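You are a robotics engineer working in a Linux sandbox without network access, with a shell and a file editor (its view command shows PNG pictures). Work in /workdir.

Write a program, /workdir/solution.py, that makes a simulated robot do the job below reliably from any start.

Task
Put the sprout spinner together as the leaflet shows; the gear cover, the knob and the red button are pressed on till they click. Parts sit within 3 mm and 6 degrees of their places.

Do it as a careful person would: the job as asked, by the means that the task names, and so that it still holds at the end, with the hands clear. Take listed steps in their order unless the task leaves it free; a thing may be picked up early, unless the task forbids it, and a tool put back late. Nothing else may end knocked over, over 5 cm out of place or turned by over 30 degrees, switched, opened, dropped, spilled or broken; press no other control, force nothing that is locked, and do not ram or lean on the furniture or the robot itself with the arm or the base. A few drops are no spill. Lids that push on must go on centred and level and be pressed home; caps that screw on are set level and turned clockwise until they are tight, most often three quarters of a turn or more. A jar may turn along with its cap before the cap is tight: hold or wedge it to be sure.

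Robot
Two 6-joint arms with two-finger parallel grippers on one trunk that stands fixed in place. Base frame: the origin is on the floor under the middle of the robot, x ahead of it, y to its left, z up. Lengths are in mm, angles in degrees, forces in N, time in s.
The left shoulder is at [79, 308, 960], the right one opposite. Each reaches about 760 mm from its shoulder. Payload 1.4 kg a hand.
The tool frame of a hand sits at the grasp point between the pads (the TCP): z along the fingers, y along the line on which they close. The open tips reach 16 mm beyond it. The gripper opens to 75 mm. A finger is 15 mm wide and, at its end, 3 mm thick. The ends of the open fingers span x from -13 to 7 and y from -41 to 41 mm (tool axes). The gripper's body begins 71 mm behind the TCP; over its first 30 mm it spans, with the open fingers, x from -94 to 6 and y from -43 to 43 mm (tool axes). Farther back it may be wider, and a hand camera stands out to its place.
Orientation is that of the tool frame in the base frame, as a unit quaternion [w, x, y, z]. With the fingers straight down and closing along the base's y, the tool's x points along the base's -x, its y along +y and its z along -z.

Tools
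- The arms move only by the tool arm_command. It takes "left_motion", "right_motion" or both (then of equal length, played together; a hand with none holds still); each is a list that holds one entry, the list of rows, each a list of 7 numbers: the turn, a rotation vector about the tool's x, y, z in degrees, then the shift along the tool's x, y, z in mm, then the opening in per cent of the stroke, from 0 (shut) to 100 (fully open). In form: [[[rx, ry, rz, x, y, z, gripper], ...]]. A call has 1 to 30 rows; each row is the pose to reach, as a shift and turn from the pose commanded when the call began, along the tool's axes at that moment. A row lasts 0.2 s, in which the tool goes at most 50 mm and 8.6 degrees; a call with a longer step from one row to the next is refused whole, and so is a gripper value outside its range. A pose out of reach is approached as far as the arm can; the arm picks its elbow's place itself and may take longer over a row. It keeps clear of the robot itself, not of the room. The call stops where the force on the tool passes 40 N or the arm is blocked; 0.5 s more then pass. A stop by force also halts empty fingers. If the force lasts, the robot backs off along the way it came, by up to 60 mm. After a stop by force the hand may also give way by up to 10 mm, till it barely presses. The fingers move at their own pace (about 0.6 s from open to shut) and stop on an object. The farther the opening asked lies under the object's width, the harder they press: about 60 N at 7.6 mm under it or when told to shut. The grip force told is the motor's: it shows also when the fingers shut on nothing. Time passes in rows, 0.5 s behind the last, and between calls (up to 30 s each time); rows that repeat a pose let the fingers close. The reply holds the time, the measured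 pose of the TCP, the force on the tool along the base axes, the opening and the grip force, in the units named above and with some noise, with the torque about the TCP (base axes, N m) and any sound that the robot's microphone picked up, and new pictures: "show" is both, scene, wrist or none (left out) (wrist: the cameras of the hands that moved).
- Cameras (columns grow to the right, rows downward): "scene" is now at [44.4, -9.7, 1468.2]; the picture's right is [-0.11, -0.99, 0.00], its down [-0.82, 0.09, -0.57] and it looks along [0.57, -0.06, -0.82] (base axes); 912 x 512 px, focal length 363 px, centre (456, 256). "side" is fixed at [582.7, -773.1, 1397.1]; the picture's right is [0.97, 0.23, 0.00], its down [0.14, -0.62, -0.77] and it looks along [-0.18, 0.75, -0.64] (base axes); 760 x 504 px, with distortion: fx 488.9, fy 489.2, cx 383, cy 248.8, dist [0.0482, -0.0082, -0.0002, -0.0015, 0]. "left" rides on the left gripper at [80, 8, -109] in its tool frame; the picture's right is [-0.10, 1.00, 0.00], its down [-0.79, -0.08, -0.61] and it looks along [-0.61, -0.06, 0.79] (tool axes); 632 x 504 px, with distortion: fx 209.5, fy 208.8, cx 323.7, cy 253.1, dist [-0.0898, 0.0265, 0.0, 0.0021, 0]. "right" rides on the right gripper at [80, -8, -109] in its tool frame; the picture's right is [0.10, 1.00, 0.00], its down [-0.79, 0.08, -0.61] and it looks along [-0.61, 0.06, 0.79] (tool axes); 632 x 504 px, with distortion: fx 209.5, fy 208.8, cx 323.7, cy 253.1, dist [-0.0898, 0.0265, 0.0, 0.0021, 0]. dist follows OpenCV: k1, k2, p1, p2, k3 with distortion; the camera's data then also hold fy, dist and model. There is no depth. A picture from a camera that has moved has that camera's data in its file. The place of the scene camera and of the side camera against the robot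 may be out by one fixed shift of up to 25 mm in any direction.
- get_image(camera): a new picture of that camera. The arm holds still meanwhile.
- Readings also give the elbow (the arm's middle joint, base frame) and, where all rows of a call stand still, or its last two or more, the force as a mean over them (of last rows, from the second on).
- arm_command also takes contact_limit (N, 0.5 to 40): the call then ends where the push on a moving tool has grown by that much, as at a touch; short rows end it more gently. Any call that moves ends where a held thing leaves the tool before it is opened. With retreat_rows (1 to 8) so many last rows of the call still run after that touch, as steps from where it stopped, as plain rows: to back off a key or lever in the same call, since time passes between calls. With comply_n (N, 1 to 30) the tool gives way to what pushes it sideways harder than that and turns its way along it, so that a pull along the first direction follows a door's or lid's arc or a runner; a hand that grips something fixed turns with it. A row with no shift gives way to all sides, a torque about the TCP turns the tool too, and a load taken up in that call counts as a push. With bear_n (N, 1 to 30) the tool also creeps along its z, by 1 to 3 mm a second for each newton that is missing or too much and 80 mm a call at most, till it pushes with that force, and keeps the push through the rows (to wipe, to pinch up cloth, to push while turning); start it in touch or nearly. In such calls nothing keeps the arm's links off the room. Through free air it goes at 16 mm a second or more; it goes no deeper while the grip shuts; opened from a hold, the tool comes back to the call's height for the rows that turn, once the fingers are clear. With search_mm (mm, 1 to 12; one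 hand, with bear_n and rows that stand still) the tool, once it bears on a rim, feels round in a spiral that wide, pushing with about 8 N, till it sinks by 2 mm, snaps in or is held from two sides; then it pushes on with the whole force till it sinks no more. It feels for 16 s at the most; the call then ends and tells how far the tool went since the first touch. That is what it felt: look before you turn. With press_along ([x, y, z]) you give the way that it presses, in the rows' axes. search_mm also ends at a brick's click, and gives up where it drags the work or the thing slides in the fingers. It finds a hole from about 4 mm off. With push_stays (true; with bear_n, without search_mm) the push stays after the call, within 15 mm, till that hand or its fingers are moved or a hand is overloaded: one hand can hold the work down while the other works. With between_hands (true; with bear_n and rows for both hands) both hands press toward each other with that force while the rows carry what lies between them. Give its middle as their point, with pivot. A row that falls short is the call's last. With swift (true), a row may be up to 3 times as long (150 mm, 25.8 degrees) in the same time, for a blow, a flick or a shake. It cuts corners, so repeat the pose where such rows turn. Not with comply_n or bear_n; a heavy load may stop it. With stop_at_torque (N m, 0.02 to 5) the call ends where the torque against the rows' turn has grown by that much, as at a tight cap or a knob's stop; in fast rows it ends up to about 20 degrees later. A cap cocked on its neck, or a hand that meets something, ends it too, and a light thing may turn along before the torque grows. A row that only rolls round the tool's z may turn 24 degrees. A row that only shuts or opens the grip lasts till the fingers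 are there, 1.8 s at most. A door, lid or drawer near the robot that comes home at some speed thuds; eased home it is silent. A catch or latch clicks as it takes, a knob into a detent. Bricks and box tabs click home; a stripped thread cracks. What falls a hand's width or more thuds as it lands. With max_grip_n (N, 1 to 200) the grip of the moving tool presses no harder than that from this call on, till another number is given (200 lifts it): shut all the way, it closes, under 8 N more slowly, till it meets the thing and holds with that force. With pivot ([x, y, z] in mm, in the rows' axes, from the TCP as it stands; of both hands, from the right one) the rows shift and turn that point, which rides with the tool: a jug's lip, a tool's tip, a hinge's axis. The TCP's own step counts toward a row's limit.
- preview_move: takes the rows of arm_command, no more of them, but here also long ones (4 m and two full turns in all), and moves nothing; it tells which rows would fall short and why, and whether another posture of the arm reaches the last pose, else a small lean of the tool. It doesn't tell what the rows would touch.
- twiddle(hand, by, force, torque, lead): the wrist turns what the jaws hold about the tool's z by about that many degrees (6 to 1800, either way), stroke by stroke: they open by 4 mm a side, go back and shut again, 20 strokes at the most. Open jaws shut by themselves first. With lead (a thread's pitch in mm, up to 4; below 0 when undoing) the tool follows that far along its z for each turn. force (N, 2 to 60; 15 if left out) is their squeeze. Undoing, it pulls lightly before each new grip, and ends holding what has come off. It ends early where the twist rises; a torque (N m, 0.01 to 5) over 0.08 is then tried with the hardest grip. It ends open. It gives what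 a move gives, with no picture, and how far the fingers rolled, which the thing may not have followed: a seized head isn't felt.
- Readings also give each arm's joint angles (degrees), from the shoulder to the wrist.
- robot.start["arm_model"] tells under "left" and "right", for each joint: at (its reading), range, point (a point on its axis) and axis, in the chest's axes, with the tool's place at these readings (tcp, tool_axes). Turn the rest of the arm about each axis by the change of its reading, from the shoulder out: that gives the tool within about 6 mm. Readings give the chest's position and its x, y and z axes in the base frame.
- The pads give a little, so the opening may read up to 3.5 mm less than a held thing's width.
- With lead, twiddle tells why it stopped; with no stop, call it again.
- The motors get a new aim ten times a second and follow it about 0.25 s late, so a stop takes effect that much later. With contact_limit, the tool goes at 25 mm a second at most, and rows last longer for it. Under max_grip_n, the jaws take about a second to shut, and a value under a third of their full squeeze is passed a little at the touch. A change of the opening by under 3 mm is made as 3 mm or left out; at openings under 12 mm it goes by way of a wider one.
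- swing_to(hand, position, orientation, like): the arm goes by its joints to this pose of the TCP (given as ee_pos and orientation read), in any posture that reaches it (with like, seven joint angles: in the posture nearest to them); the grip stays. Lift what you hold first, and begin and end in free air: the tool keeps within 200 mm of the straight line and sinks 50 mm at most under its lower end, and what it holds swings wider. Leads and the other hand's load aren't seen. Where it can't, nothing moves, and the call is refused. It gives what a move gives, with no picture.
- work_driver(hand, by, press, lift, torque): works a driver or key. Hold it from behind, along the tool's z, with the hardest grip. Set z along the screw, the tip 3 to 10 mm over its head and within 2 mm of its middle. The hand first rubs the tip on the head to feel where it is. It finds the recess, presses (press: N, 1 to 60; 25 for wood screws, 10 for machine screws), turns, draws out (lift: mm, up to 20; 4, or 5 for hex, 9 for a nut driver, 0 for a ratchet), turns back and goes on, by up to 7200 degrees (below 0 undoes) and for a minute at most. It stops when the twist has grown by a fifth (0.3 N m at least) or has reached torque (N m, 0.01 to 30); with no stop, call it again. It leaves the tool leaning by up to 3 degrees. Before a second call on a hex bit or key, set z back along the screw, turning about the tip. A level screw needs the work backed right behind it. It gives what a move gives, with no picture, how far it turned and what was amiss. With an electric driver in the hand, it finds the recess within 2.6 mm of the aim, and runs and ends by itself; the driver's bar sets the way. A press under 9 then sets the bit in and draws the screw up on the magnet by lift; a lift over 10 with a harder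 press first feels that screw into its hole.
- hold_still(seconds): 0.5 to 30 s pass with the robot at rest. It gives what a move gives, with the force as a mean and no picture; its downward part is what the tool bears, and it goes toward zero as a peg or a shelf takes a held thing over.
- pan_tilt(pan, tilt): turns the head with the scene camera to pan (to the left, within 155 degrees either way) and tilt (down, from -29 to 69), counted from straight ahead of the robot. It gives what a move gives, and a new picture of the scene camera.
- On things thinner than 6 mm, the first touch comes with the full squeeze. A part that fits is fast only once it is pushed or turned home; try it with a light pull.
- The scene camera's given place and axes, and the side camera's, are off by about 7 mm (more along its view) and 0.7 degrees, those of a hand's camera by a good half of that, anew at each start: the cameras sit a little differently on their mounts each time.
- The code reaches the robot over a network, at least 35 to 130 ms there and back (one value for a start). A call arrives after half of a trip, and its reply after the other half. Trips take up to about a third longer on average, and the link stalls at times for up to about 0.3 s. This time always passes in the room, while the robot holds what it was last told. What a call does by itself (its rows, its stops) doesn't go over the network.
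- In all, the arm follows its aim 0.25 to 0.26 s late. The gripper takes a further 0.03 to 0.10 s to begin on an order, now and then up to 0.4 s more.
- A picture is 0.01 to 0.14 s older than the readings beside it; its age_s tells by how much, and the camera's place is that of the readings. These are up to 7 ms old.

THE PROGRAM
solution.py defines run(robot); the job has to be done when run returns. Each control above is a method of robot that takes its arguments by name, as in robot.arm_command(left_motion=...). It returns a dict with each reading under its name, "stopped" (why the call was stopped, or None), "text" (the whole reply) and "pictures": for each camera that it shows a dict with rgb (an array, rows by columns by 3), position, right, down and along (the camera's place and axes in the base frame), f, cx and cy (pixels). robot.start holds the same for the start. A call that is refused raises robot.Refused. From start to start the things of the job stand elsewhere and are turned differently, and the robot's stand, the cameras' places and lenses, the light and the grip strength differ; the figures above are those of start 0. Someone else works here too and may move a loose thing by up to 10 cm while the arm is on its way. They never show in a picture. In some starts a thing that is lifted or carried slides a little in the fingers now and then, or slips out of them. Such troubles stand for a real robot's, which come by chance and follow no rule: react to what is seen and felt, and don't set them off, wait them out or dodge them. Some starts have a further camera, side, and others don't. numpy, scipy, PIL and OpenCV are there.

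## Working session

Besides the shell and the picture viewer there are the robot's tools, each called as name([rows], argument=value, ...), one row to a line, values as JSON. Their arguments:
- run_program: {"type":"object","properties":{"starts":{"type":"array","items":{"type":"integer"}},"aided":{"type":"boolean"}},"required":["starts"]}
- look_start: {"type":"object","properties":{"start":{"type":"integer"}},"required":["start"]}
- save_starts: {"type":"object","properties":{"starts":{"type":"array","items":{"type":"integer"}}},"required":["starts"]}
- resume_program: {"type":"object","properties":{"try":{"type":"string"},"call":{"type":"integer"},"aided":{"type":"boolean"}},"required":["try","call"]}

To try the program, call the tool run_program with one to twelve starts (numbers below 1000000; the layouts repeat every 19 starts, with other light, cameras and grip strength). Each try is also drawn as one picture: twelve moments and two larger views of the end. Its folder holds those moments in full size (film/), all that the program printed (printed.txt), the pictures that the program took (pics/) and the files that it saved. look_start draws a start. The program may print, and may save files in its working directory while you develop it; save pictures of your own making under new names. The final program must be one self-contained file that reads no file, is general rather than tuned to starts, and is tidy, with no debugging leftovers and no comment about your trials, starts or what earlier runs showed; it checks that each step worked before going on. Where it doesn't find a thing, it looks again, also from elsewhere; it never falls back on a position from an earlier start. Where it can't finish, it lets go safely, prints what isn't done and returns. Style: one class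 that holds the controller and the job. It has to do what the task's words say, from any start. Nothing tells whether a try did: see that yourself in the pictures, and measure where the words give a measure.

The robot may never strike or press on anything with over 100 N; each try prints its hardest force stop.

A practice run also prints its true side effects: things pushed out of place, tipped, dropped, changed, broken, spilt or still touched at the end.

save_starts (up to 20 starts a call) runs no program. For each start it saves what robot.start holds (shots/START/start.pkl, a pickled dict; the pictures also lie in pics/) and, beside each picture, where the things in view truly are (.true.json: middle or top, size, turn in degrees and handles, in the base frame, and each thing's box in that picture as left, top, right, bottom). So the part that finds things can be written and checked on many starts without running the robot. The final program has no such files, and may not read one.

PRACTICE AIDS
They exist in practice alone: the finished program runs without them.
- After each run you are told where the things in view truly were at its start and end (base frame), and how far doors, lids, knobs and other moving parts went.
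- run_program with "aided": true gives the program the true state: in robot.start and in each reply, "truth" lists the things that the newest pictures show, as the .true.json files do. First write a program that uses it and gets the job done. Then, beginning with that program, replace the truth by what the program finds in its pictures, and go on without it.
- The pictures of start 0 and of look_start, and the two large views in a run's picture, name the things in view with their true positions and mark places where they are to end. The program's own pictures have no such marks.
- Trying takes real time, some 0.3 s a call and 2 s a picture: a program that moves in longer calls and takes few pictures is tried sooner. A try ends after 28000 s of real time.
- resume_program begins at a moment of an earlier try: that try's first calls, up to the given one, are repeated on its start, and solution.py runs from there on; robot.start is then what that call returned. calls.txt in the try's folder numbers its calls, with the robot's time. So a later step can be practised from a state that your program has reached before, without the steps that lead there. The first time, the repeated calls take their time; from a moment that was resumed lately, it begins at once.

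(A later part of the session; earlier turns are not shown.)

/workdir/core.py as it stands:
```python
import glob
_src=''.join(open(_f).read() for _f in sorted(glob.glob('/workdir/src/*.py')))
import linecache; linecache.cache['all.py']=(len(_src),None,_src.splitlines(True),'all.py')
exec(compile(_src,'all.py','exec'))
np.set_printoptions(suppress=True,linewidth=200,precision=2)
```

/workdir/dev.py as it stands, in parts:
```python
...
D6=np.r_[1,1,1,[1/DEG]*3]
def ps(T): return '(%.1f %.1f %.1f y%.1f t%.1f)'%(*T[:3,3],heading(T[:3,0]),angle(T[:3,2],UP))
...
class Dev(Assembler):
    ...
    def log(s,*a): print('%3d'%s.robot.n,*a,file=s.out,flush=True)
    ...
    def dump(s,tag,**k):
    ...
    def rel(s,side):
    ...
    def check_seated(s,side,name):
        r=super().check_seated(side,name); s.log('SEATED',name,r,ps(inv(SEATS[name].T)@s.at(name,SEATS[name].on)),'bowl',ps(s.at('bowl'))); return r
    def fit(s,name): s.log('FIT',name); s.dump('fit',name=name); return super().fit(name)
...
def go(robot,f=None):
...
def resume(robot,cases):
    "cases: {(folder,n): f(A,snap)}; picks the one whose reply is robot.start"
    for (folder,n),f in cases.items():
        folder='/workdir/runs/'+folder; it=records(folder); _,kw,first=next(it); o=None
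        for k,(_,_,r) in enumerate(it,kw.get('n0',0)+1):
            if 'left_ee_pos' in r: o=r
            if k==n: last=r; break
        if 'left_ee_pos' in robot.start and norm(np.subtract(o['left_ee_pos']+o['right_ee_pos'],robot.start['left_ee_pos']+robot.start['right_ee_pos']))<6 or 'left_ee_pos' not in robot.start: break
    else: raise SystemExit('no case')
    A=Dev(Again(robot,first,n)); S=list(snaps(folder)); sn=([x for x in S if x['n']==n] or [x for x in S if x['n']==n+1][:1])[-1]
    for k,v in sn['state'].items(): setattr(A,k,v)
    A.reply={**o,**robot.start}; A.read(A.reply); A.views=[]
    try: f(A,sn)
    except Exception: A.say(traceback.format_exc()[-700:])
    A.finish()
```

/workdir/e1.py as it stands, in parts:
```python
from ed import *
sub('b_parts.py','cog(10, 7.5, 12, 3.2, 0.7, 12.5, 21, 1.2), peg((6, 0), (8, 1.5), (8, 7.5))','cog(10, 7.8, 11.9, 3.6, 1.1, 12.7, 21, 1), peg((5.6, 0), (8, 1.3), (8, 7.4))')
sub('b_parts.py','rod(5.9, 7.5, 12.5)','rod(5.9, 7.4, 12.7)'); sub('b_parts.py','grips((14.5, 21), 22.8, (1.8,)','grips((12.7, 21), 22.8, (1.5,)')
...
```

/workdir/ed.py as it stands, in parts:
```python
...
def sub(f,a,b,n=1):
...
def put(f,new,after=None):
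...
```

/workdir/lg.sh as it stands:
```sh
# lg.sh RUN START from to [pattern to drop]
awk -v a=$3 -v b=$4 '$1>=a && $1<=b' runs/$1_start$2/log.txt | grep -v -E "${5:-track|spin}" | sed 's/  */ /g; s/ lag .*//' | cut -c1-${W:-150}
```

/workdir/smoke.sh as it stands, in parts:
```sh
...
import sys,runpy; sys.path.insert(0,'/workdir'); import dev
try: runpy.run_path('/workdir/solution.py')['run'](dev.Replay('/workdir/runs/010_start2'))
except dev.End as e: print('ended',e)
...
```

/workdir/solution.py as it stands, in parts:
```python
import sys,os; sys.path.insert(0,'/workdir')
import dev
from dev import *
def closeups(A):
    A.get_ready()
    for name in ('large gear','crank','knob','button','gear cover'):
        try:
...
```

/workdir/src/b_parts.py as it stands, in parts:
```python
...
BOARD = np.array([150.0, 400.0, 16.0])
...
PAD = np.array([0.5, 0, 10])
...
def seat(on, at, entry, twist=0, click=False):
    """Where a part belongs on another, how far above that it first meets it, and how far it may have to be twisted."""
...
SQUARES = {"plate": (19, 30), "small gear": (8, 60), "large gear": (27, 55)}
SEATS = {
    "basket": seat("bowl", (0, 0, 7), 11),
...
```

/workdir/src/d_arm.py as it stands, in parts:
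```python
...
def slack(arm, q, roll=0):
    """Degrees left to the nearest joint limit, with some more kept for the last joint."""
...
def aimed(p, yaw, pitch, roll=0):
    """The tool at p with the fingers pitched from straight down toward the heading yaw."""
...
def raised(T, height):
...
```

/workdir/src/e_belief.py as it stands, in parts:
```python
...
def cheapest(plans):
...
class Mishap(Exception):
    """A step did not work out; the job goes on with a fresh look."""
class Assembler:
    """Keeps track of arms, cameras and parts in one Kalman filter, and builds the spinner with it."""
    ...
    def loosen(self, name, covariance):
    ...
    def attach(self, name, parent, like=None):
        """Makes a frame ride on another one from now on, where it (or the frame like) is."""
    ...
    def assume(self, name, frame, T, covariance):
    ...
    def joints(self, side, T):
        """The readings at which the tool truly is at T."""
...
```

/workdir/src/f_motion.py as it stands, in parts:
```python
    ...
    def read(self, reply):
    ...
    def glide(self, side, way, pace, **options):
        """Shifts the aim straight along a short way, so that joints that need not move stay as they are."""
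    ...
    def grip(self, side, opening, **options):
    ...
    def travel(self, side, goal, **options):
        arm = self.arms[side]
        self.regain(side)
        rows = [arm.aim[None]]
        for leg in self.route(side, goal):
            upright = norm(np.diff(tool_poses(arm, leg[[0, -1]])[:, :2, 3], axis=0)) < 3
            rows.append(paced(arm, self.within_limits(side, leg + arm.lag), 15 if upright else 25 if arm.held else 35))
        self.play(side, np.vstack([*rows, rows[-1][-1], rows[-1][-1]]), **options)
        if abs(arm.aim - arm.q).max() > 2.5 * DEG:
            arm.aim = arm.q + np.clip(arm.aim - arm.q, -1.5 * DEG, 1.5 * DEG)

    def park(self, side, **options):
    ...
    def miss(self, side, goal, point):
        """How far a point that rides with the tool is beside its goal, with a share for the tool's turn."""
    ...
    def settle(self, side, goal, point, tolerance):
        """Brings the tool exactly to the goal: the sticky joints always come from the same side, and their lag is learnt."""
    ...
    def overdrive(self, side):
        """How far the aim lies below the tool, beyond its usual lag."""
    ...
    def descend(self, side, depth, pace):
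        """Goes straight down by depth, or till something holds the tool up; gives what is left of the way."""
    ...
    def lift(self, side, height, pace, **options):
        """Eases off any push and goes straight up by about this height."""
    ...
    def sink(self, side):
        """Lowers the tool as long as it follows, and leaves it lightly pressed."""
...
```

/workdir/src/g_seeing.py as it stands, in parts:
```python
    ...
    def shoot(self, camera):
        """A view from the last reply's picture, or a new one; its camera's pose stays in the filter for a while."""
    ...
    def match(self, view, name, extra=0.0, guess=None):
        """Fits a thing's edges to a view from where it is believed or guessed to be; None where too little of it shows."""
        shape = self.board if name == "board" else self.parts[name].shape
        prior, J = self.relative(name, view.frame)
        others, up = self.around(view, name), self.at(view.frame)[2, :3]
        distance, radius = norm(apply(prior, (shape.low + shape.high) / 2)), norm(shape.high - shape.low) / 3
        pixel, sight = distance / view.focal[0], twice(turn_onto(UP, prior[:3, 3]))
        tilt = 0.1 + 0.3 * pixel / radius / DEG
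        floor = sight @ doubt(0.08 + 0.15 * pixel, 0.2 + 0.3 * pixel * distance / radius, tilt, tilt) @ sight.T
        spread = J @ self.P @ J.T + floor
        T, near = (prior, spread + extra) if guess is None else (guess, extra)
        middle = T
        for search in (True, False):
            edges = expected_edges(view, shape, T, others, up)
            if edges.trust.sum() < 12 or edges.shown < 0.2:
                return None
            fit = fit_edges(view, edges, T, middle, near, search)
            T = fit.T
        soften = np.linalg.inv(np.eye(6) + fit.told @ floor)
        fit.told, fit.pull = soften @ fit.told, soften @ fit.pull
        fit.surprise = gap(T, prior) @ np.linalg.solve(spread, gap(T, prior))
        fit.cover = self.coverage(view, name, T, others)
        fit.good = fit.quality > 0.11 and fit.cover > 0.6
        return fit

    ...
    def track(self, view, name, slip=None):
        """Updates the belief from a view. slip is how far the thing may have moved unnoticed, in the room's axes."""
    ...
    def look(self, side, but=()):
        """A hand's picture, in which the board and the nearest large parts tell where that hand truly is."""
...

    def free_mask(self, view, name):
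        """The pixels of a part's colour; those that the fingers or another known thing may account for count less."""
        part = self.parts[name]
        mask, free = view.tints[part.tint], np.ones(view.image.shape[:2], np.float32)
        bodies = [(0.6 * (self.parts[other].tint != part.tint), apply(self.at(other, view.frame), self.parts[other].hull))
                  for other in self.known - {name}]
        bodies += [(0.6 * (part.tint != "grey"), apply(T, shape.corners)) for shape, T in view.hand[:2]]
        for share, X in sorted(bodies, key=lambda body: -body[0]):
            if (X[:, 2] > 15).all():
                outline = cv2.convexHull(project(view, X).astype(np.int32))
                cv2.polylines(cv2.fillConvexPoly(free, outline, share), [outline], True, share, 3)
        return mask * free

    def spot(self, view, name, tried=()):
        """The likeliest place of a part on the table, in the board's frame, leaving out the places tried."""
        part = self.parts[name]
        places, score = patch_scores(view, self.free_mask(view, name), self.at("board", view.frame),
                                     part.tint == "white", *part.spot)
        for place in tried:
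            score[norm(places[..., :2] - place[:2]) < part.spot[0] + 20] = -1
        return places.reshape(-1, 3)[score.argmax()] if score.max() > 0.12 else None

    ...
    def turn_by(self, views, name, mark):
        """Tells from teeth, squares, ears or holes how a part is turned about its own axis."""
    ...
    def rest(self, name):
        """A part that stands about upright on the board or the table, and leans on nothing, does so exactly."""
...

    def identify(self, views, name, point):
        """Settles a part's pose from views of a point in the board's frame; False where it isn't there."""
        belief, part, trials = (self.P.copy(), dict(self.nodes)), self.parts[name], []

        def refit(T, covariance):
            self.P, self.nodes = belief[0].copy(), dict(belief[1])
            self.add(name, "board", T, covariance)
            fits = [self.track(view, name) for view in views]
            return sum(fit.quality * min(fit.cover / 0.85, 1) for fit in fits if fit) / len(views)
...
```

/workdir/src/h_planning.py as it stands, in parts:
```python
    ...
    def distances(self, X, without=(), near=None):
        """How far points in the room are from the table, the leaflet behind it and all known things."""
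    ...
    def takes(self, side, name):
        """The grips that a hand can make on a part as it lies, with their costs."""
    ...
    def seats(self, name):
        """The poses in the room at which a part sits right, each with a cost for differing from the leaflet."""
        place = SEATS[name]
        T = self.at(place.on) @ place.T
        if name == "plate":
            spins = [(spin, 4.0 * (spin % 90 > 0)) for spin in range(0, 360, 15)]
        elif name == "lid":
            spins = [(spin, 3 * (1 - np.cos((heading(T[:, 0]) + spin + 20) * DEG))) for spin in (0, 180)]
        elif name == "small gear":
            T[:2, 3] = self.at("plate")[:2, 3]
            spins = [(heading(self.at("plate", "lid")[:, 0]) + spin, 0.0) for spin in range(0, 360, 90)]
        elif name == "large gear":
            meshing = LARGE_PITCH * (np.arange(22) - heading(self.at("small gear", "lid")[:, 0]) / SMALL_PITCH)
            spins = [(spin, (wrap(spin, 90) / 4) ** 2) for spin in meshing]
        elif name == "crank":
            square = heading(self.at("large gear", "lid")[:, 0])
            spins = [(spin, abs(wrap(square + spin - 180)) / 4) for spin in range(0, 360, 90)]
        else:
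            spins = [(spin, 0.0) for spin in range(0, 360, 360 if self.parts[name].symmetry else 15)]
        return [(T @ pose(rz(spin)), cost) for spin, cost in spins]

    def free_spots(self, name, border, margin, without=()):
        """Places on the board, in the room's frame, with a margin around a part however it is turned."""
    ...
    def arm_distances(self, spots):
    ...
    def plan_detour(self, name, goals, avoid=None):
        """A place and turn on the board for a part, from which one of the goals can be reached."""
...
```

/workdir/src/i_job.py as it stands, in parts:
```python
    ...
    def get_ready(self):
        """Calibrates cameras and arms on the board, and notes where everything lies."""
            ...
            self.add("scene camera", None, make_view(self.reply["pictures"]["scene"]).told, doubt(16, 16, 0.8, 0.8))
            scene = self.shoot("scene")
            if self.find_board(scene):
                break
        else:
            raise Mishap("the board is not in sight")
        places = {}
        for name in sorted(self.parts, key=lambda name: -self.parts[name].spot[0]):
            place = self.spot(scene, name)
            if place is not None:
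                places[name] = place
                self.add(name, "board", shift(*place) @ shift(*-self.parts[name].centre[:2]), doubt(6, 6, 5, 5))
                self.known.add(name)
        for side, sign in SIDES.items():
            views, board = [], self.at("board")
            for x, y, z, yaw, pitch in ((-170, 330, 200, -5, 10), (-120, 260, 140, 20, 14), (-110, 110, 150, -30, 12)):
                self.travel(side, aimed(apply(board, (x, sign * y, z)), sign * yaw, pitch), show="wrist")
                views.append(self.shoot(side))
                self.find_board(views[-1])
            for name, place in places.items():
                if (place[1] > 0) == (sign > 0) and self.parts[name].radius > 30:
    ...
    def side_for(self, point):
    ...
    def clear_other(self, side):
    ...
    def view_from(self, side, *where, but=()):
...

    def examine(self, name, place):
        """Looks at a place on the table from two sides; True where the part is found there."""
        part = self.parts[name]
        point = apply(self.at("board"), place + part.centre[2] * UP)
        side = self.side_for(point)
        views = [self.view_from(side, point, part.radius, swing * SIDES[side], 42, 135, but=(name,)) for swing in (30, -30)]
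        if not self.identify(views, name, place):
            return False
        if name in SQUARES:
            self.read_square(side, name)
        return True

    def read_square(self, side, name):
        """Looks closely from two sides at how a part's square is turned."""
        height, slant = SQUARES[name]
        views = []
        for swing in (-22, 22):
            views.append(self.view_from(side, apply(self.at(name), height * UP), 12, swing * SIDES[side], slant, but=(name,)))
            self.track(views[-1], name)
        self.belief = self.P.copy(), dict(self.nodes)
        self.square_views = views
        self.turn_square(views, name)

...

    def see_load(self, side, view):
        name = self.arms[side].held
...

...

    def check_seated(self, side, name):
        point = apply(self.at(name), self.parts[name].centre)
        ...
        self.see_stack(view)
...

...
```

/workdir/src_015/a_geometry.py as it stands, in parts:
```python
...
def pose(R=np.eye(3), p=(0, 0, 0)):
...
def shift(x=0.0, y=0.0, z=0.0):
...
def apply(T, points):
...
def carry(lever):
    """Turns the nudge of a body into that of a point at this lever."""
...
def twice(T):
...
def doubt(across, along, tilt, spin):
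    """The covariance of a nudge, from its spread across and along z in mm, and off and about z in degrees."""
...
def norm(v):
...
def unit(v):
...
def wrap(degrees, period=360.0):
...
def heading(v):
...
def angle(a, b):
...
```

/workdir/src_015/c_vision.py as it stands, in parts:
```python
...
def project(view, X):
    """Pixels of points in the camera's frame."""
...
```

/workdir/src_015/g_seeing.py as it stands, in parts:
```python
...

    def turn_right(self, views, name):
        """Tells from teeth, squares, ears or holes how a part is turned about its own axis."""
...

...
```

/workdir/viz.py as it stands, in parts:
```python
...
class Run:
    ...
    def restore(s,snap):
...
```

```bash
cd /workdir && python - <<'E'
from ed import *
s=open('src/i_job.py').read()
head=s[:s.index('    def examine(self')]
head=head.replace('''            place = self.spot(scene, name)
            if place is not None:
                places[name] = place
                self.add(name, "board", shift(*place) @ shift(*-self.parts[name].centre[:2]), doubt(6, 6, 5, 5))
''','''            place = self.spot(scene, name)
            if place is not None:
                places[name] = place
                self.add(name, "board", shift(*place - self.parts[name].centre), doubt(6, 6, 5, 5))
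''')
body='''    def examine(self, name, point):
        """Looks at a point in the board's frame from two sides; True where the part is found there."""
        where = apply(self.at("board"), point)
        side = self.side_for(where)
        views = [self.view_from(side, where, self.parts[name].radius, swing * SIDES[side], 42, 135, but=(name,))
                 for swing in (30, -30)]
        return self.identify(views, name, point)

    def read_square(self, name):
        """Looks closely from two sides at how a part's square is turned."""
        (height, slant), side, views = SQUARES[name], self.side_for(self.at(name)[:3, 3]), []
        for swing in (-22, 22):
            views.append(self.view_from(side, apply(self.at(name), height * UP), 12, swing * SIDES[side], slant, but=(name,)))
            self.track(views[-1], name)
        self.turn_by(views, name, self.parts[name].square)

    def overview(self, camera):
        if camera == "scene":
            for side in SIDES:
                self.park(side)
            return self.shoot(camera)
        self.clear_other(camera)
        sign = SIDES[camera]
        self.travel(camera, aimed(apply(self.at("board"), (-60, 230 * sign, 230)), -25 * sign, 0), show="wrist")
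        return self.look(camera)

    def find(self, name):
        """Finds a loose part where it was last seen, or else anywhere on the table or on another part."""
        part, tried = self.parts[name], []
        if name in self.known:
            if self.examine(name, apply(self.at(name, "board"), part.centre)):
                return
            self.known.discard(name)
        for camera in ("scene", "scene", *SIDES, "scene", *SIDES):
            view = self.overview(camera)
            place = self.spot(view, name, tried)
            if place is not None:
                tried.append(place)
                sight = place + np.outer(np.arange(210, 20, -3), unit(self.at(view.frame, "board")[:3, 3] - place))
                higher = sight[self.distances(apply(self.at("board"), sight)) < min(part.centre[2], 10)][:1]
                if any(self.examine(name, point) for point in [*higher[:part.tint != "white"], place]):
                    return
        raise Mishap(f"the {name} is not to be seen")

    # ------------------------------------------------------------ handling a part

    def see_load(self, side, view):
        """Tracks the held part, which may have slid or turned between the pads."""
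        arm, tool = self.arms[side], self.at(side)
        axes = carry(self.at(arm.held)[:3, 3] - apply(tool, PAD)) @ twice(tool)
        slip = axes @ np.diag([3, 0.6, 3, 2 * DEG, 8 * DEG, 2 * DEG]) ** 2 @ axes.T
        return arm.width > arm.gripped / 2 - 1 and self.track(view, arm.held, slip)

    def check_load(self, side, view):
        if not self.see_load(side, view):
            raise Mishap(f"the {self.arms[side].held} is not in the hand as it should be")

    def take(self, name, plan):
        side, hold, arm = plan.side, plan.hold, self.arms[plan.side]
        self.clear_other(side)
        arm.opening = hold["opening"]
        self.travel(side, raised(self.at(name) @ hold["tool"], 26), show="wrist")
        if not self.track(self.look(side, but=(name,)), name, doubt(4, 0.3, 1, 4)):
            raise Mishap(f"the {name} is no longer where it was")
        self.settle(side, raised(self.at(name) @ hold["tool"], 15), PAD, 0.8)
        if not self.track(self.shoot(side), name):
            raise Mishap(f"the {name} is no longer where it was")
        goal = self.at(name) @ hold["tool"]
        if self.miss(side, raised(goal, 15), PAD) > 1.5:
            self.settle(side, raised(goal, 15), PAD, 0.8)
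        if self.descend(side, self.at(side)[2, 3] - goal[2, 3], 3) > 3:
            self.lift(side, 25, 4)
            raise Mishap(f"the fingers met something on their way to the {name}")
        self.attach(name, side)
        self.grip(side, 0, show="wrist")
        arm.held, arm.hold, arm.gripped = name, hold, arm.width
        if not -4.5 < arm.width - hold["width"] < 3:
            self.let_go(side)
            raise Mishap(f"the fingers did not close on the {name}")
        self.loosen(name, np.diag([0.5, 2, 0.3, 1.5 * DEG, 1 * DEG, 2 * DEG]) ** 2)
        axes = twice(hold["tool"])
        self.assume(side, name, hold["tool"], axes @ np.diag([1e3, 0.4, 1e3, 3 * DEG, 1e3, 1e3]) ** 2 @ axes.T)
        self.see_load(side, self.shoot(side))
        self.lift(side, 18, 5, show="wrist")
        self.loosen(name, doubt(0.15, 0.15, 0.7, 0.7))
        self.check_load(side, self.shoot(side))

    def tool_for(self, side, T, height):
        """The tool pose at which the held part is this high over T."""
        return raised(T, height) @ self.at(side, self.arms[side].held)

    def let_go(self, side, spare=9):
        """Eases off, opens the fingers a little and takes them up and away."""
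        arm = self.arms[side]
        for _ in range(5):
            if self.overdrive(side) > 4 or arm.unsure and arm.force[2] > 3:
                self.glide(side, max(self.overdrive(side) - 2.5, 3) * UP, 2)
        name, arm.held = arm.held, None
        self.attach(name, "board")
        self.grip(side, np.clip(arm.width + spare, 14, 75))
        self.lift(side, 28, 6)

    def set_down(self, side, goal):
        """Puts the held part on the board."""
        name = self.arms[side].held
        self.travel(side, self.tool_for(side, goal, 14), show="wrist")
        seen = self.see_load(side, self.look(side))
        self.settle(side, self.tool_for(side, goal, 7), PAD, 2.0)
        self.descend(side, self.at(name)[2, 3] - goal[2, 3] + (0.5 if seen else 8), 2.5)
        self.let_go(side, 10 if goal[2, 2] > 0.99 else 16)
        self.loosen(name, doubt(1.5, 1.5, 3, 3))
        self.rest(name)

    def move(self, name, plan):
        if plan is None:
            raise Mishap(f"no way to take the {name}")
        self.take(name, plan)
        self.set_down(plan.side, plan.goal)

    def put_back(self, side):
        """Leaves the held part on the board, or notes where it may have fallen."""
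        arm = self.arms[side]
        name, hold = arm.held, np.array([arm.hold])
        if arm.width > arm.gripped / 2 - 1:
            hold["tool"] = self.at(side, name)
            plan = self.plan_lying(side, name, hold)
            if plan:
                return self.set_down(side, plan.goal)
            self.descend(side, 200, 4)
            return self.let_go(side)
        T, arm.held = self.at(name), None
        fall = next(d for d in range(0, 900, 3) if self.distances(apply(raised(T, -d), self.parts[name].cloud), (name,)).min() < 1)
        self.add(name, "board", inv(self.at("board")) @ raised(T, -fall), doubt(5, 5, 5, 5))

    def recover(self):
        """Frees the hands after a mishap."""
        for side, arm in self.arms.items():
            for _ in range(3):
                try:
                    if arm.held:
                        self.put_back(side)
                except Mishap as mishap:
                    print(mishap)
            if arm.held:
                self.let_go(side)

    # ------------------------------------------------------------ fitting a part

    def see_stack(self, view):
        """Tracks what is already put together, as far as it shows; the number of parts seen."""
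        return sum(bool(self.track(view, name, doubt(0.2, 0.2, 0.3, 10) if name == "crank" else None))
                   for name in reversed(["bowl", *self.placed]) if HIDDEN_BY.get(name) not in self.placed)

    def see_both(self, side):
        view = self.look(side, but=("bowl",))
        if not self.see_stack(view):
            raise Mishap("the bowl is no longer where it was")
        self.check_load(side, view)

    def height(self, name):
        """How high a part is over its seat."""
        return (self.at(name, SEATS[name].on) - SEATS[name].T)[2, 3]

    def sits(self, name, height=3.0):
        T = inv(SEATS[name].T) @ self.at(name, SEATS[name].on)
        return T[2, 3] < height and norm(T[:3, 3]) < height + 3 and angle(T[:3, 2], UP) < height + 60 / self.parts[name].radius

    def note_seated(self, name):
        place = SEATS[name]
        self.add(name, place.on, place.T @ pose(rz(heading(self.at(name, place.on)[:, 0]))), doubt(0.3, 0.3, 0.3, 2))

    def work_in(self, side, attempt):
        """Lowers the lined-up part, then twists, presses and feels round till it is home; False where it stays out."""
        name = self.arms[side].held
        place, self.clicked = SEATS[name], False

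        def twist():
            degrees = place.twist * (1 + min(attempt, 1))
            self.swivel(side, self.at(name)[:3, 3], degrees * np.sin(np.linspace(0, 2 * np.pi, 12 + int(0.75 * degrees))))

        def press(*forces):
            for force in forces:
                if not self.clicked:
                    self.push(side, force)

        def feel():
            self.feel(side, 3 + attempt)

        def is_home(height):
            if not self.clicked:
                self.sink(side)
            self.loosen("bowl", doubt(0.5, 0.01, 0.01, 0.4))
            self.loosen(name, doubt(0.2, 0.2, 1, 1))
            self.see_both(side)
            return self.clicked if place.click else self.sits(name, height)

        self.glide(side, -(self.height(name) - max(place.entry - 4, 0)) * UP, 1.5)
        if is_home(1.5):
            return True
        if place.click:
            steps = [lambda: press(8, 15), feel, lambda: press(15, 22, 30)]
        else:
            steps = [twist] * bool(place.twist) + [lambda: press(6), feel] + [twist] * bool(place.twist)
        for step in steps:
            step()
            if is_home(0.45 * place.entry):
                return True
        return False

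    def point_crank(self, side):
        """Turns the crank, which the hand holds, till it points at the button's post as in the leaflet."""
        off = wrap(180 - heading(self.at("crank", "lid")[:, 0]))
        if abs(off) > 2:
            self.attach("crank", side)
            self.swivel(side, self.at("large gear")[:3, 3], np.linspace(0, off, 6 + int(abs(off) / 2)))
            self.attach("crank", side if self.arms[side].held == "crank" else "large gear")

    def insert(self, side, planned):
        """Lines the held part up over its seat, works it in and leaves it there."""
        arm = self.arms[side]
        name, place = arm.held, SEATS[arm.held]

        def above(height):
            goal = self.tool_for(side, max((T for T, _ in self.seats(name)), key=lambda T: T[:3, 0] @ planned[:3, 0]), height)
            if slack(arm, self.joints(side, goal)) < 0:
                raise Mishap(f"the {name} cannot reach its seat in this grip")
            return goal

        self.travel(side, above(place.entry + 16), show="wrist")
        for attempt in range(3):
            self.see_both(side)
            for _ in range(3):
                point = self.at(name, side)[:3, 3]
                self.settle(side, above(place.entry + 4), point, 0.35)
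                self.see_both(side)
                if self.miss(side, above(0), point) < 0.6:
                    break
            if self.work_in(side, attempt):
                break
            self.lift(side, place.entry + 10 - self.height(name), 3)
            self.regain(side)
        else:
            raise Mishap(f"the {name} does not go onto its seat")
        if name in ("crank", "knob"):
            self.point_crank(side)
        self.let_go(side)
        self.note_seated(name)

    def check_seated(self, side, name):
        point = apply(self.at(name), self.parts[name].centre)
        view = self.view_from(side, point, max(self.parts[name].radius, 35), 0, 45, but=("bowl",))
        self.see_stack(view)
        return self.track(view, name, doubt(2, 4, 4, 4)) and self.sits(name)

    # ------------------------------------------------------------ the steps

    def bring_bowl(self):
        """Stands the bowl where both arms can work on it from above."""
        moves = dict.fromkeys(self.parts, 0)
        for _ in range(10):
            try:
                self.find("bowl")
                if self.arm_distances(self.at("bowl")[:3, 3]).max() < 532:
                    return
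                light = [name for name in sorted(self.known) if self.parts[name].radius < 60 and moves[name] < 3]
                spots = self.free_spots("bowl", 58, 8, without=light)
                blocked = {name: np.array([norm((apply(self.at(name), self.parts[name].cloud) - spot)[:, :2]).min() < 100
                                           for spot in spots]) for name in light}
                reach = self.arm_distances(spots).max(0)
                edge = apply(inv(self.at("board")), spots)[:, 0] < 65 - BOARD[0]
                best = (np.maximum(reach - 490, 0) ** 2 / 400 + 1.5 * edge + 2 * sum(blocked.values())).argmin()
                for name in light:
                    if blocked[name][best]:
                        moves[name] += 1
                        self.find(name)
                        self.move(name, self.plan_detour(name, [], avoid=spots[best]))
                goals = [(pose(rz(spin), spots[best]), abs(wrap(spin, 90)) / 30) for spin in range(0, 360, 15)]
                self.move("bowl", self.plan("bowl", goals) or self.plan_detour("bowl", goals))
            except Mishap as mishap:
                print(mishap)
                self.recover()

    def fit(self, name):
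        """Gets one part onto its seat, by way of the board where the grip has to change; False where it can't."""
        for _ in range(9):
            try:
                self.find(name)
                if not SEATS[name].click and self.sits(name):
                    self.note_seated(name)
                    return True
                if name in SQUARES:
                    self.read_square(name)
                goals = self.seats(name)
                plan = self.plan(name, goals)
                if plan is None or plan.cost > 9:
                    detour = self.plan_detour(name, goals)
                    if plan is None or detour and detour.cost + 4 < plan.cost:
                        self.move(name, detour)
                        continue
                self.take(name, plan)
                self.insert(plan.side, plan.goal)
                if self.check_seated(plan.side, name) or SEATS[name].click:
                    return True
                print(f"the {name} does not seem to sit right")
            except Mishap as mishap:
                print(mishap)
                self.recover()
        return False

    def run(self):
        self.get_ready()
        self.bring_bowl()
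        self.assemble()

    def assemble(self):
        for name in [name for name in SEATS if name not in self.placed]:
            if name in TURNED_AS:
                self.read_square(TURNED_AS[name])
            if not self.fit(name):
                print(f"not done: the {name}")
                break
            self.placed.append(name)
        for side in SIDES:
            self.park(side)


def run(robot):
    Assembler(robot).run()
'''
open('src/i_job.py','w').write(head+body)
sub('b_parts.py','SEATS = {','''TURNED_AS = {"lid": "plate", "crank": "large gear"}
HIDDEN_BY = {"basket": "lid", "plate": "lid", "small gear": "gear cover", "large gear": "crank"}
SEATS = {''')
f='g_seeing.py'
sub(f,'edges.shown < 0.2:','edges.shown < 0.2 and name not in self.placed:')
sub(f,"return places.reshape(-1, 3)[score.argmax()] if","return places.reshape(-1, 3)[score.argmax()] + part.centre[2] * UP if")
sub(f,'''"""The likeliest place of a part on the table, in''','''"""The likeliest place of a part's middle on the table, in''')
put(f,'''
    def free_mask(self, view, name):
        """The pixels of a part's colour; those that the fingers or another known thing may account for count less."""
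        part = self.parts[name]
        mask, free = view.tints[part.tint], np.ones(view.image.shape[:2], np.float32)
        bodies = [(other == "bowl", 0.6 * (self.parts[other].tint != part.tint),
                   apply(self.at(other, view.frame), self.parts[other].hull)) for other in self.known - {name}]
        bodies += [(False, 0.6 * (part.tint != "grey"), apply(T, shape.corners)) for shape, T in view.hand[:2]]
        for _, share, X in sorted(bodies, key=lambda body: (body[0], norm(body[2].mean(0))), reverse=True):
            if (X[:, 2] > 15).all():
                outline = cv2.convexHull(project(view, X).astype(np.int32))
                cv2.polylines(cv2.fillConvexPoly(free, outline, share), [outline], True, share, 3)
        return mask * free
''')
sub('f_motion.py','''        if abs(arm.aim - arm.q).max() > 2.5 * DEG:
            arm.aim = arm.q + np.clip(arm.aim - arm.q, -1.5 * DEG, 1.5 * DEG)
''','''        arm.unsure = abs(arm.aim - arm.q).max() > 3.5 * DEG
        self.regain(side)
''')
# dev wrapper
d=open('dev.py').read()
import re
def cut(name):
    global d
    m=re.search(r'^    def %s\(s.*\n(?:        .*\n)*'%name,d,re.M); d=d[:m.start()]+d[m.end():]
for n in ('turn_right','turn_square','identify','twist','push','regain','see_load','plan','sink' )[:-1]: cut(n)
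new='''    def turn_by(s,views,name,mark):
        sq=mark is s.parts[name].square
        if sq: s.dump('square',name=name,views=[(v.n,v.side,v.frame) for v in views])
        sc=super().turn_by(views,name,mark); o=np.argsort(-sc)[:4]; s.log('   square' if sq else '   spin',name,np.array(mark[1])[o],sc[o].round(3),ps(s.at(name)))
    def identify(s,views,name,place):
        s.dump('identify',name=name,place=place,views=[(v.n,v.side,v.frame) for v in views])
        s.depth+=1; t=time.process_time(); r=super().identify(views,name,place); s.depth-=1
        s.log('IDENT',name,round(r,2),ps(s.at(name)) if r else '','%.1fs'%(time.process_time()-t)); return r
    def showplan(s,tag,name,p,t):
        if p:
            H=s.at(name)@p.hold['tool']; E=p.goal@p.hold['tool']
            s.log(tag,name,p.side,'cost %.1f'%p.cost,'pitch %.0f/%.0f yaw %.0f/%.0f'%(angle(H[:3,2],-UP),angle(E[:3,2],-UP),heading(H[:3,1])-90,heading(E[:3,1])-90),'w',p.hold['width'],'to',ps(p.goal),'%.1fs'%(time.process_time()-t))
        else: s.log(tag,name,None)
        return p
    def plan(s,name,goals):
        t=time.process_time(); s.dump('plan',name=name); return s.showplan('PLAN',name,super().plan(name,goals),t)
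    def plan_lying(s,side,name,*a):
        t=time.process_time(); return s.showplan('LYING',name,super().plan_lying(side,name,*a),t)
    def swivel(s,side,axis,spins):
        super().swivel(side,axis,spins); s.log('   swivel %.0f %.0f'%(abs(spins).max(),spins[-1]),'over %.1f'%s.overdrive(side),s.rel(side).split(' sd')[0])
    def push(s,side,f):
        super().push(side,f); s.log('   push',f,s.clicked,s.rel(side).split(' sd')[0])
    def regain(s,side):
        if s.arms[side].unsure:
            b=s.arms[side].aim-s.arms[side].q; super().regain(side); s.log('   regain',b/DEG,(s.arms[side].aim-s.arms[side].q)/DEG)
    def see_load(s,side,v):
        r=super().see_load(side,v)
        s.log('   load',s.arms[side].held,bool(r),(gap(s.at(s.arms[side].held,side),inv(s.hold['tool']))*D6).round(1),'w',s.arms[side].width,s.rel(side).split(' sd')[0] if norm(s.at(side)[:2,3]-s.at('bowl')[:2,3])<90 else ''); return r
    def work_in(s,side,a):
        s.dump('work',side=side); n=s.robot.n; s.used=[]; name=s.arms[side].held; r=super().work_in(side,a); s.log('WORK',name,a,r,s.robot.n-n,'h %.1f'%s.height(name)); return r
'''
d=d.replace("    def check_seated(s",new+"    def check_seated(s").replace("s.log('SEATED',name,r,","s.log('SEATED',name,bool(r),")
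d=d.replace("    for k,v in sn['state'].items(): setattr(A,k,v)\n","    for k,v in sn['state'].items(): setattr(A,k,v)\n    A.hold=next((a.hold for a in A.arms.values() if a.held and hasattr(a,'hold')),A.hold)\n")
open('dev.py','w').write(d)
open('solution.py','w').write('''import sys,os; sys.path.insert(0,'/workdir')
import dev
from dev import *
def run(robot):
    dev.go(robot)
''')
E
bash smoke.sh; grep -n -E "FIT|INSERT" runs/015_start{7,14}/log.txt | grep cover
```

```text
ended 15 swing_to
 12    spin bowl [-90 -86 -82  86] [0.15 0.14 0.13 0.12] (530.8 -28.0 754.2 y-90.1 t0.4)
 12 IDENT bowl 0.64 (531.5 -27.7 753.3 y-89.6 t0.1) 1.8s
 12 IDENT crank 0.46 (337.7 -342.8 753.2 y-4.4 t0.1) 0.2s
runs/015_start7/log.txt:543:231 FIT gear cover
runs/015_start7/log.txt:565:242 INSERT gear cover
runs/015_start14/log.txt:459:187 FIT gear cover
runs/015_start14/log.txt:481:197 INSERT gear cover
```

```bash
cd /workdir && cat > solution.py <<'E'
import sys,os; sys.path.insert(0,'/workdir')
import dev
from dev import *
def rest(A,sn): A.assemble()
def run(robot):
    dev.resume(robot,{('015_start5',249):rest,('015_start7',231):rest,('015_start14',187):rest})
E
cat > tplan.py <<'E'
from viz import *
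r=Run('runs/015_start5')
for sn in r.S:
    if sn['tag']=='plan':
        A=r.restore(sn); name=sn['name']; t=time.time()
        if name=='bowl': continue
        g=A.seats(name); p=A.plan(name,g); t1=time.time(); d=A.plan_detour(name,g); t2=time.time(); l=cheapest(A.plan_lying(s,name,A.takes(s,name)) for s in SIDES)
        print(name,p and round(p.cost,1),d and round(d.cost,1),l and round(l.cost,1),'%.1f %.1f %.1f'%(t1-t,t2-t1,time.time()-t2))
E
python tplan.py
```

```text
gear cover None 0.1 0.1 0.0 0.3 0.3
basket 3.3 0.6 0.3 0.2 0.2 0.3
plate 0.1 0.4 0.1 0.2 0.4 0.8
lid 3.6 2.3 0.1 0.2 0.4 0.4
small gear 0.2 0.5 0.1 0.1 0.4 0.4
large gear 0.1 0.3 0.1 0.2 0.5 0.9
gear cover 0.2 0.4 0.1 0.0 0.1 0.2
crank 12.7 10.2 0.1 0.1 0.4 0.5
crank 12.7 10.2 0.1 0.1 0.4 0.5
```

```bash
cd /workdir && python - <<'E'
from ed import *
sub('h_planning.py','''            square = heading(self.at("large gear", "lid")[:, 0])
            spins = [(spin, abs(wrap(square + spin - 180)) / 4) for spin in range(0, 360, 90)]''','''            off = 180 - heading(self.at("large gear", "lid")[:, 0])
            spins = [(spin, (abs(wrap(off - spin)) - abs(wrap(off, 90))) / 3) for spin in range(0, 360, 90)]''')
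E
python tplan.py | tail -1
```

```text
crank 3.6 0.3 0.1 0.1 0.5 0.5
```

resume_program(try="015_start5", call=249)

```text
start 5: the program ran to its end; ended at 1306 s after 278 calls; force stops 0; side effects: none; picture: runs/016_start5/film.png
truly, at the start (base frame, mm): spinner bowl middle [571.0, -46.0, 799.0], turned -90.0 degrees; spinner basket middle [590.0, 144.0, 783.0], turned -90.0 degrees; drive plate middle [524.0, 312.0, 765.0], turned -89.0 degrees; spinner lid middle [594.0, -311.0, 763.0], turned 90.0 degrees; small gear middle [514.0, -176.0, 766.0], turned 34.0 degrees; large gear middle [463.0, -265.0, 771.0], turned 47.0 degrees; spinner crank middle [403.0, -354.0, 767.0], turned -152.0 degrees; gear cover middle [399.0, -9.0, 763.0], turned -30.0 degrees; crank knob middle [470.0, -395.0, 769.0], turned 132.0 degrees; brake button middle [400.0, 262.0, 763.0], turned 45.0 degrees; spinner board middle [521.0, -46.0, 755.0], turned -90.0 degrees; checked napkin middle [570.0, -542.0, 761.0], its own corners [[577.0, -497.0, 741.0], [467.0, -520.0, 742.0], [595.0, -550.0, 780.0], [659.0, -596.0, 741.0]], 27% lying open
truly, at the end (base frame, mm): spinner bowl middle [438.0, -15.0, 799.0], turned -88.0 degrees; spinner basket middle [439.0, -15.0, 790.0], turned 165.0 degrees; drive plate middle [439.0, -15.0, 820.0], turned -75.0 degrees; spinner lid middle [439.0, -15.0, 839.0], turned -88.0 degrees; small gear middle [439.0, -14.0, 833.0], turned -74.0 degrees; large gear middle [440.0, -47.0, 851.0], turned 88.0 degrees; spinner crank middle [441.0, -25.0, 866.0], turned 88.0 degrees; gear cover middle [439.0, -37.0, 844.0], turned -88.0 degrees; crank knob middle [470.0, -395.0, 769.0], turned 132.0 degrees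; brake button middle [400.0, 262.0, 763.0], turned 45.0 degrees; door lever middle [239.0, 622.0, 1021.0], turned to -0.0 degrees (shut 0.0, open 40.0); checked napkin middle [570.0, -542.0, 761.0], its own corners [[577.0, -497.0, 741.0], [467.0, -520.0, 742.0], [595.0, -550.0, 780.0], [659.0, -596.0, 741.0]], 27% lying open
truly, parts that move: door lever turns from 0 (shut) to 40 (open) degrees: -0 at the start, -0 to -0 on the way, -0 at the end
284 the crank does not seem to sit right
322 the crank does not seem to sit right
354 the crank does not seem to sit right
378 the crank does not seem to sit right
406 the crank does not seem to sit right
433 the crank does not seem to sit right
459 the crank does not seem to sit right
486 the crank does not seem to sit right
526 the crank does not seem to sit right
526 not done: the crank
placed 6 calls 527
```

```bash
cd /workdir; W=160 bash lg.sh 016 5 249 290 "spin|settle|track (left|right) (board|bowl|plate|basket)"
```

```text
251 track right large gear OK q0.19 c0.90 s0 d[ 0.1 -0.1 -0.3 -0. -0. -0.1]
252 track right large gear OK q0.18 c0.96 s5 d[-0.9 -0.5 -0.5 -0.1 -0. 0.1]
252 square large gear [ 32.73 -65.45 0. -81.82] [0.15 0.14 0.14 0.13] (420.9 -49.1 838.8 y173.5 t0.1)
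252 FIT crank
254 IDENT crank 0.94 (404.9 -347.2 758.2 y-152.6 t0.0) 0.4s
254 PLAN crank right cost 0.1 pitch 20/20 yaw 57/-66 w 24.0 to (421.0 -49.2 858.4 y83.5 t0.1) 0.1s
254 TAKE crank
255 track right crank OK q0.68 c1.00 s2 d[ 0.4 0.8 -1.1 0. 0.1 0. ] | q0.68 c1.00 s2 d[ 0.4 0.8 -1.1 -0. 0.3 0. ]
257 track right crank OK q0.69 c1.00 s5 d[-0.5 -1. -2. -0.1 0.2 0.3]
258 glide -17.8 went -17.5 over 0.3 F [-1.1 -0.4 0.9] 
258 descend left -0.5
259 grip 0 w 22.3 f 57.7
259 track right crank OK q0.58 c0.99 s2 d[ 0.5 -0.2 -1.8 -0.1 0.9 -0.1] | q0.57 c0.99 s3 d[ 0.5 -0.1 -2.1 -0.2 0.9 -0.1]
259 load crank True [ 1.2 0.3 -0.5 -0.5 0. -0.4] w 22.3 
260 glide 20.6 went 14.7 over -6.3 F [-0.7 0.1 -0.9] 
260 track right crank OK q0.63 c0.98 s1 d[ 0.1 0. -1.3 -0.2 0.3 0.2] | q0.63 c0.98 s1 d[ 0.1 0.1 -1.4 -0.3 0.4 0.2]
260 load crank True [ 1.4 0.4 -0.7 -0.8 -0. -0.4] w 22.3 
260 INSERT crank
262 track right gear cover OK q0.36 c0.96 s10 d[ 1.8 -1.4 0.5 -0.1 -0.6 0.7]
262 track right large gear NO q0.04 c0.72 s0 d[-0. -0. -0. -0. 0. 0.]
262 track right lid OK q0.54 c1.00 s3 d[-0. 0.9 -0.9 0. 0.2 -0.1]
262 track right crank OK q0.56 c0.87 s1 d[-0.1 -0.1 -0.8 -0. -0.2 -0.1] | q0.56 c0.87 s8 d[-0. -0.7 0.1 1.6 -0.3 -0.2]
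262 load crank True [ 1.4 0.3 -0.7 -0.7 0. -0.4] w 22.3 (-0.5 4.5 26.6 y-89.8 t0.3)
267 track right gear cover OK q0.43 c0.99 s9 d[ 0.4 0.8 2.5 -0.1 -0.6 1.5]
267 track right large gear NO q0.04 c0.08 s0 d[-0. -0. -0. -0. 0. 0.]
267 track right lid OK q0.54 c1.00 s6 d[-0.3 1. -1. -0. 0.1 -0.1]
267 track right crank OK q0.54 c0.90 s1 d[-0.1 0. -0.9 -0.2 0.1 0.2] | q0.54 c0.90 s2 d[-0.2 0.1 -1.1 -0.6 -0.1 0.4]
267 load crank True [ 1.5 0.2 -0.8 -0.7 -0.1 -0.3] w 22.3 (1.6 -1.6 14.7 y-89.8 t0.1)
270 track right gear cover OK q0.45 c0.98 s7 d[ 0.6 -0.2 2.1 -0. -0.6 1.1]
270 track right large gear NO q0.00 c0.00 s0 d[-0. 0. -0. 0. 0. 0.]
270 track right lid OK q0.55 c1.00 s2 d[-0.1 0.5 -0.6 0.1 0.1 -0.1]
270 track right crank OK q0.54 c0.92 s1 d[-0.1 0.1 -0.9 -0. 0. 0. ] | q0.55 c0.91 s6 d[-0.4 0.4 -1.9 -1.2 -0.3 0.4]
270 load crank True [ 1.6 0.2 -0.9 -0.7 -0.1 -0.3] w 22.3 (0.2 -0.2 12.5 y-90.0 t0.3)
271 glide -6.1 went -4.0 over 2.1 F [ 0.3 -0.1 0.4] (-0.4 0.4 8.5 y-89.8 t0.3)
272 glide -5.0 went -2.9 over 4.2 F [0.2 0. 1.5] (-0.5 0.1 5.6 y-89.8 t0.3)
273 glide -4.8 went -0.5 over 8.5 F [ 1.3 -0.4 3.4] (-0.5 -0.3 5.1 y-89.8 t0.7)
274 track right gear cover OK q0.38 c0.98 s3 d[ 0.6 -0.1 0.5 -0.1 -0.4 0.9]
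274 track right large gear NO q0.00 c0.00 s0 d[-0. 0. -0. 0. 0. 0.]
274 track right lid OK q0.58 c1.00 s3 d[-0.4 -0.4 -0.1 0.2 0.2 -0.4]
274 track right crank OK q0.58 c0.95 s1 d[-0.1 0.1 -0.9 -0.1 0.3 0.2] | q0.58 c0.95 s2 d[-0.2 0.3 -1.4 -0.7 0.4 0.5]
274 load crank True [ 1.6 0.2 -1. -1. -0.2 -0.3] w 22.3 (-0.4 0.2 5.3 y-90.0 t0.9)
275 swivel 14 -0 over 2.5 (0.4 -0.1 -0.7 y-90.1 t0.9)
276 glide -5.0 went -0.2 over 7.3 F [0. 0.2 3.2] (0.3 -0.5 -0.9 y-90.0 t0.9)
277 track right gear cover OK q0.39 c0.99 s6 d[ 0.2 0.6 -2.5 0. -0.2 1. ]
277 track right large gear OK q0.24 c0.79 s0 d[-0.1 -0.2 0.1 -0.2 0.1 0. ]
277 track right lid OK q0.58 c1.00 s11 d[-0.5 -0.8 -0.7 0.2 0.2 -0.6]
277 track right crank OK q0.49 c0.93 s0 d[-0. 0.1 -0.8 0. -0.1 0.2] | q0.49 c0.93 s1 d[-0.1 0.2 -1.2 -0.5 -0.2 0.2]
277 load crank True [ 1.7 0.1 -1.1 -1.1 -0.2 -0.1] w 22.3 (-0.1 -0.1 -0.9 y-90.3 t0.8)
277 WORK crank 0 True 7 h -0.9
278 swivel 7 7 over 7.4 (0.4 -0.7 -0.7 y-83.5 t1.4)
279 glide 4.9 went 1.5 over 4.0 F [-2.2 -1.9 0.4] (0.4 -0.8 0.8 y-83.4 t1.3)
280 glide 3.0 went 1.8 over 2.9 F [-2.2 -0.6 0.2] (0.1 -0.4 2.6 y-83.4 t1.2)
281 grip 31.3 w 31.3 f 0.0
282 glide 33.3 went 27.2 over -3.9 F [-0.4 -0.6 -1.1] 
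284 track right gear cover OK q0.57 c0.98 s5 d[-0.3 -1.4 1.3 -0. -0.3 -0.5]
284 track right large gear OK q0.19 c1.00 s0 d[ 0.1 -0.3 0.1 -0.1 -0. -0.1]
284 track right lid OK q0.69 c1.00 s10 d[ 0.5 -0.5 -0.6 0.2 -0. 0. ]
284 track right crank OK q0.36 c0.91 s7 d[-0.6 0.2 0.3 0.1 3.6 -1.5] | q0.67 c0.97 s156 d[-1. 0.5 -0.2 4. -3.3 -4.7]
284 SEATED crank False (-0.7 0.7 0.6 y-85.2 t6.7) bowl (421.4 -17.3 759.1 y-89.3 t0.1)
284 >>> the crank does not seem to sit right
286 IDENT crank 0.88 (421.6 -50.1 861.2 y88.4 t7.1) 0.7s
286 PLAN crank right cost 0.1 pitch 15/20 yaw 59/54 w 24.0 to (421.1 -48.5 858.7 y83.7 t0.1) 0.2s
286 TAKE crank
287 track right crank OK q0.75 c0.90 s2 d[-0.6 -0.2 0.2 0.2 0.2 0.1] | q0.76 c0.90 s2 d[-0.6 -0.2 0.1 0.2 0.2 0.1]
289 track right crank OK q0.77 c0.89 s2 d[-0.4 -0.9 0.6 -0.1 0.3 0.1]
290 glide -16.8 went -15.1 over 1.7 F [-0.6 0.6 1. ] 
```

```bash
cd /workdir && python pv.py 016 5 crank 277 284 285 286 raw=1 m=1.3 size=380 && cp v/a.png v/b.png && python pv.py 016 5 crank 277 284 285 286 m=1.3 size=380 && python -c "
import cv2,numpy as np
cv2.imwrite('v/a.png',np.vstack([cv2.imread('v/b.png'),cv2.imread('v/a.png')]))"
```

```text
(no output)
```

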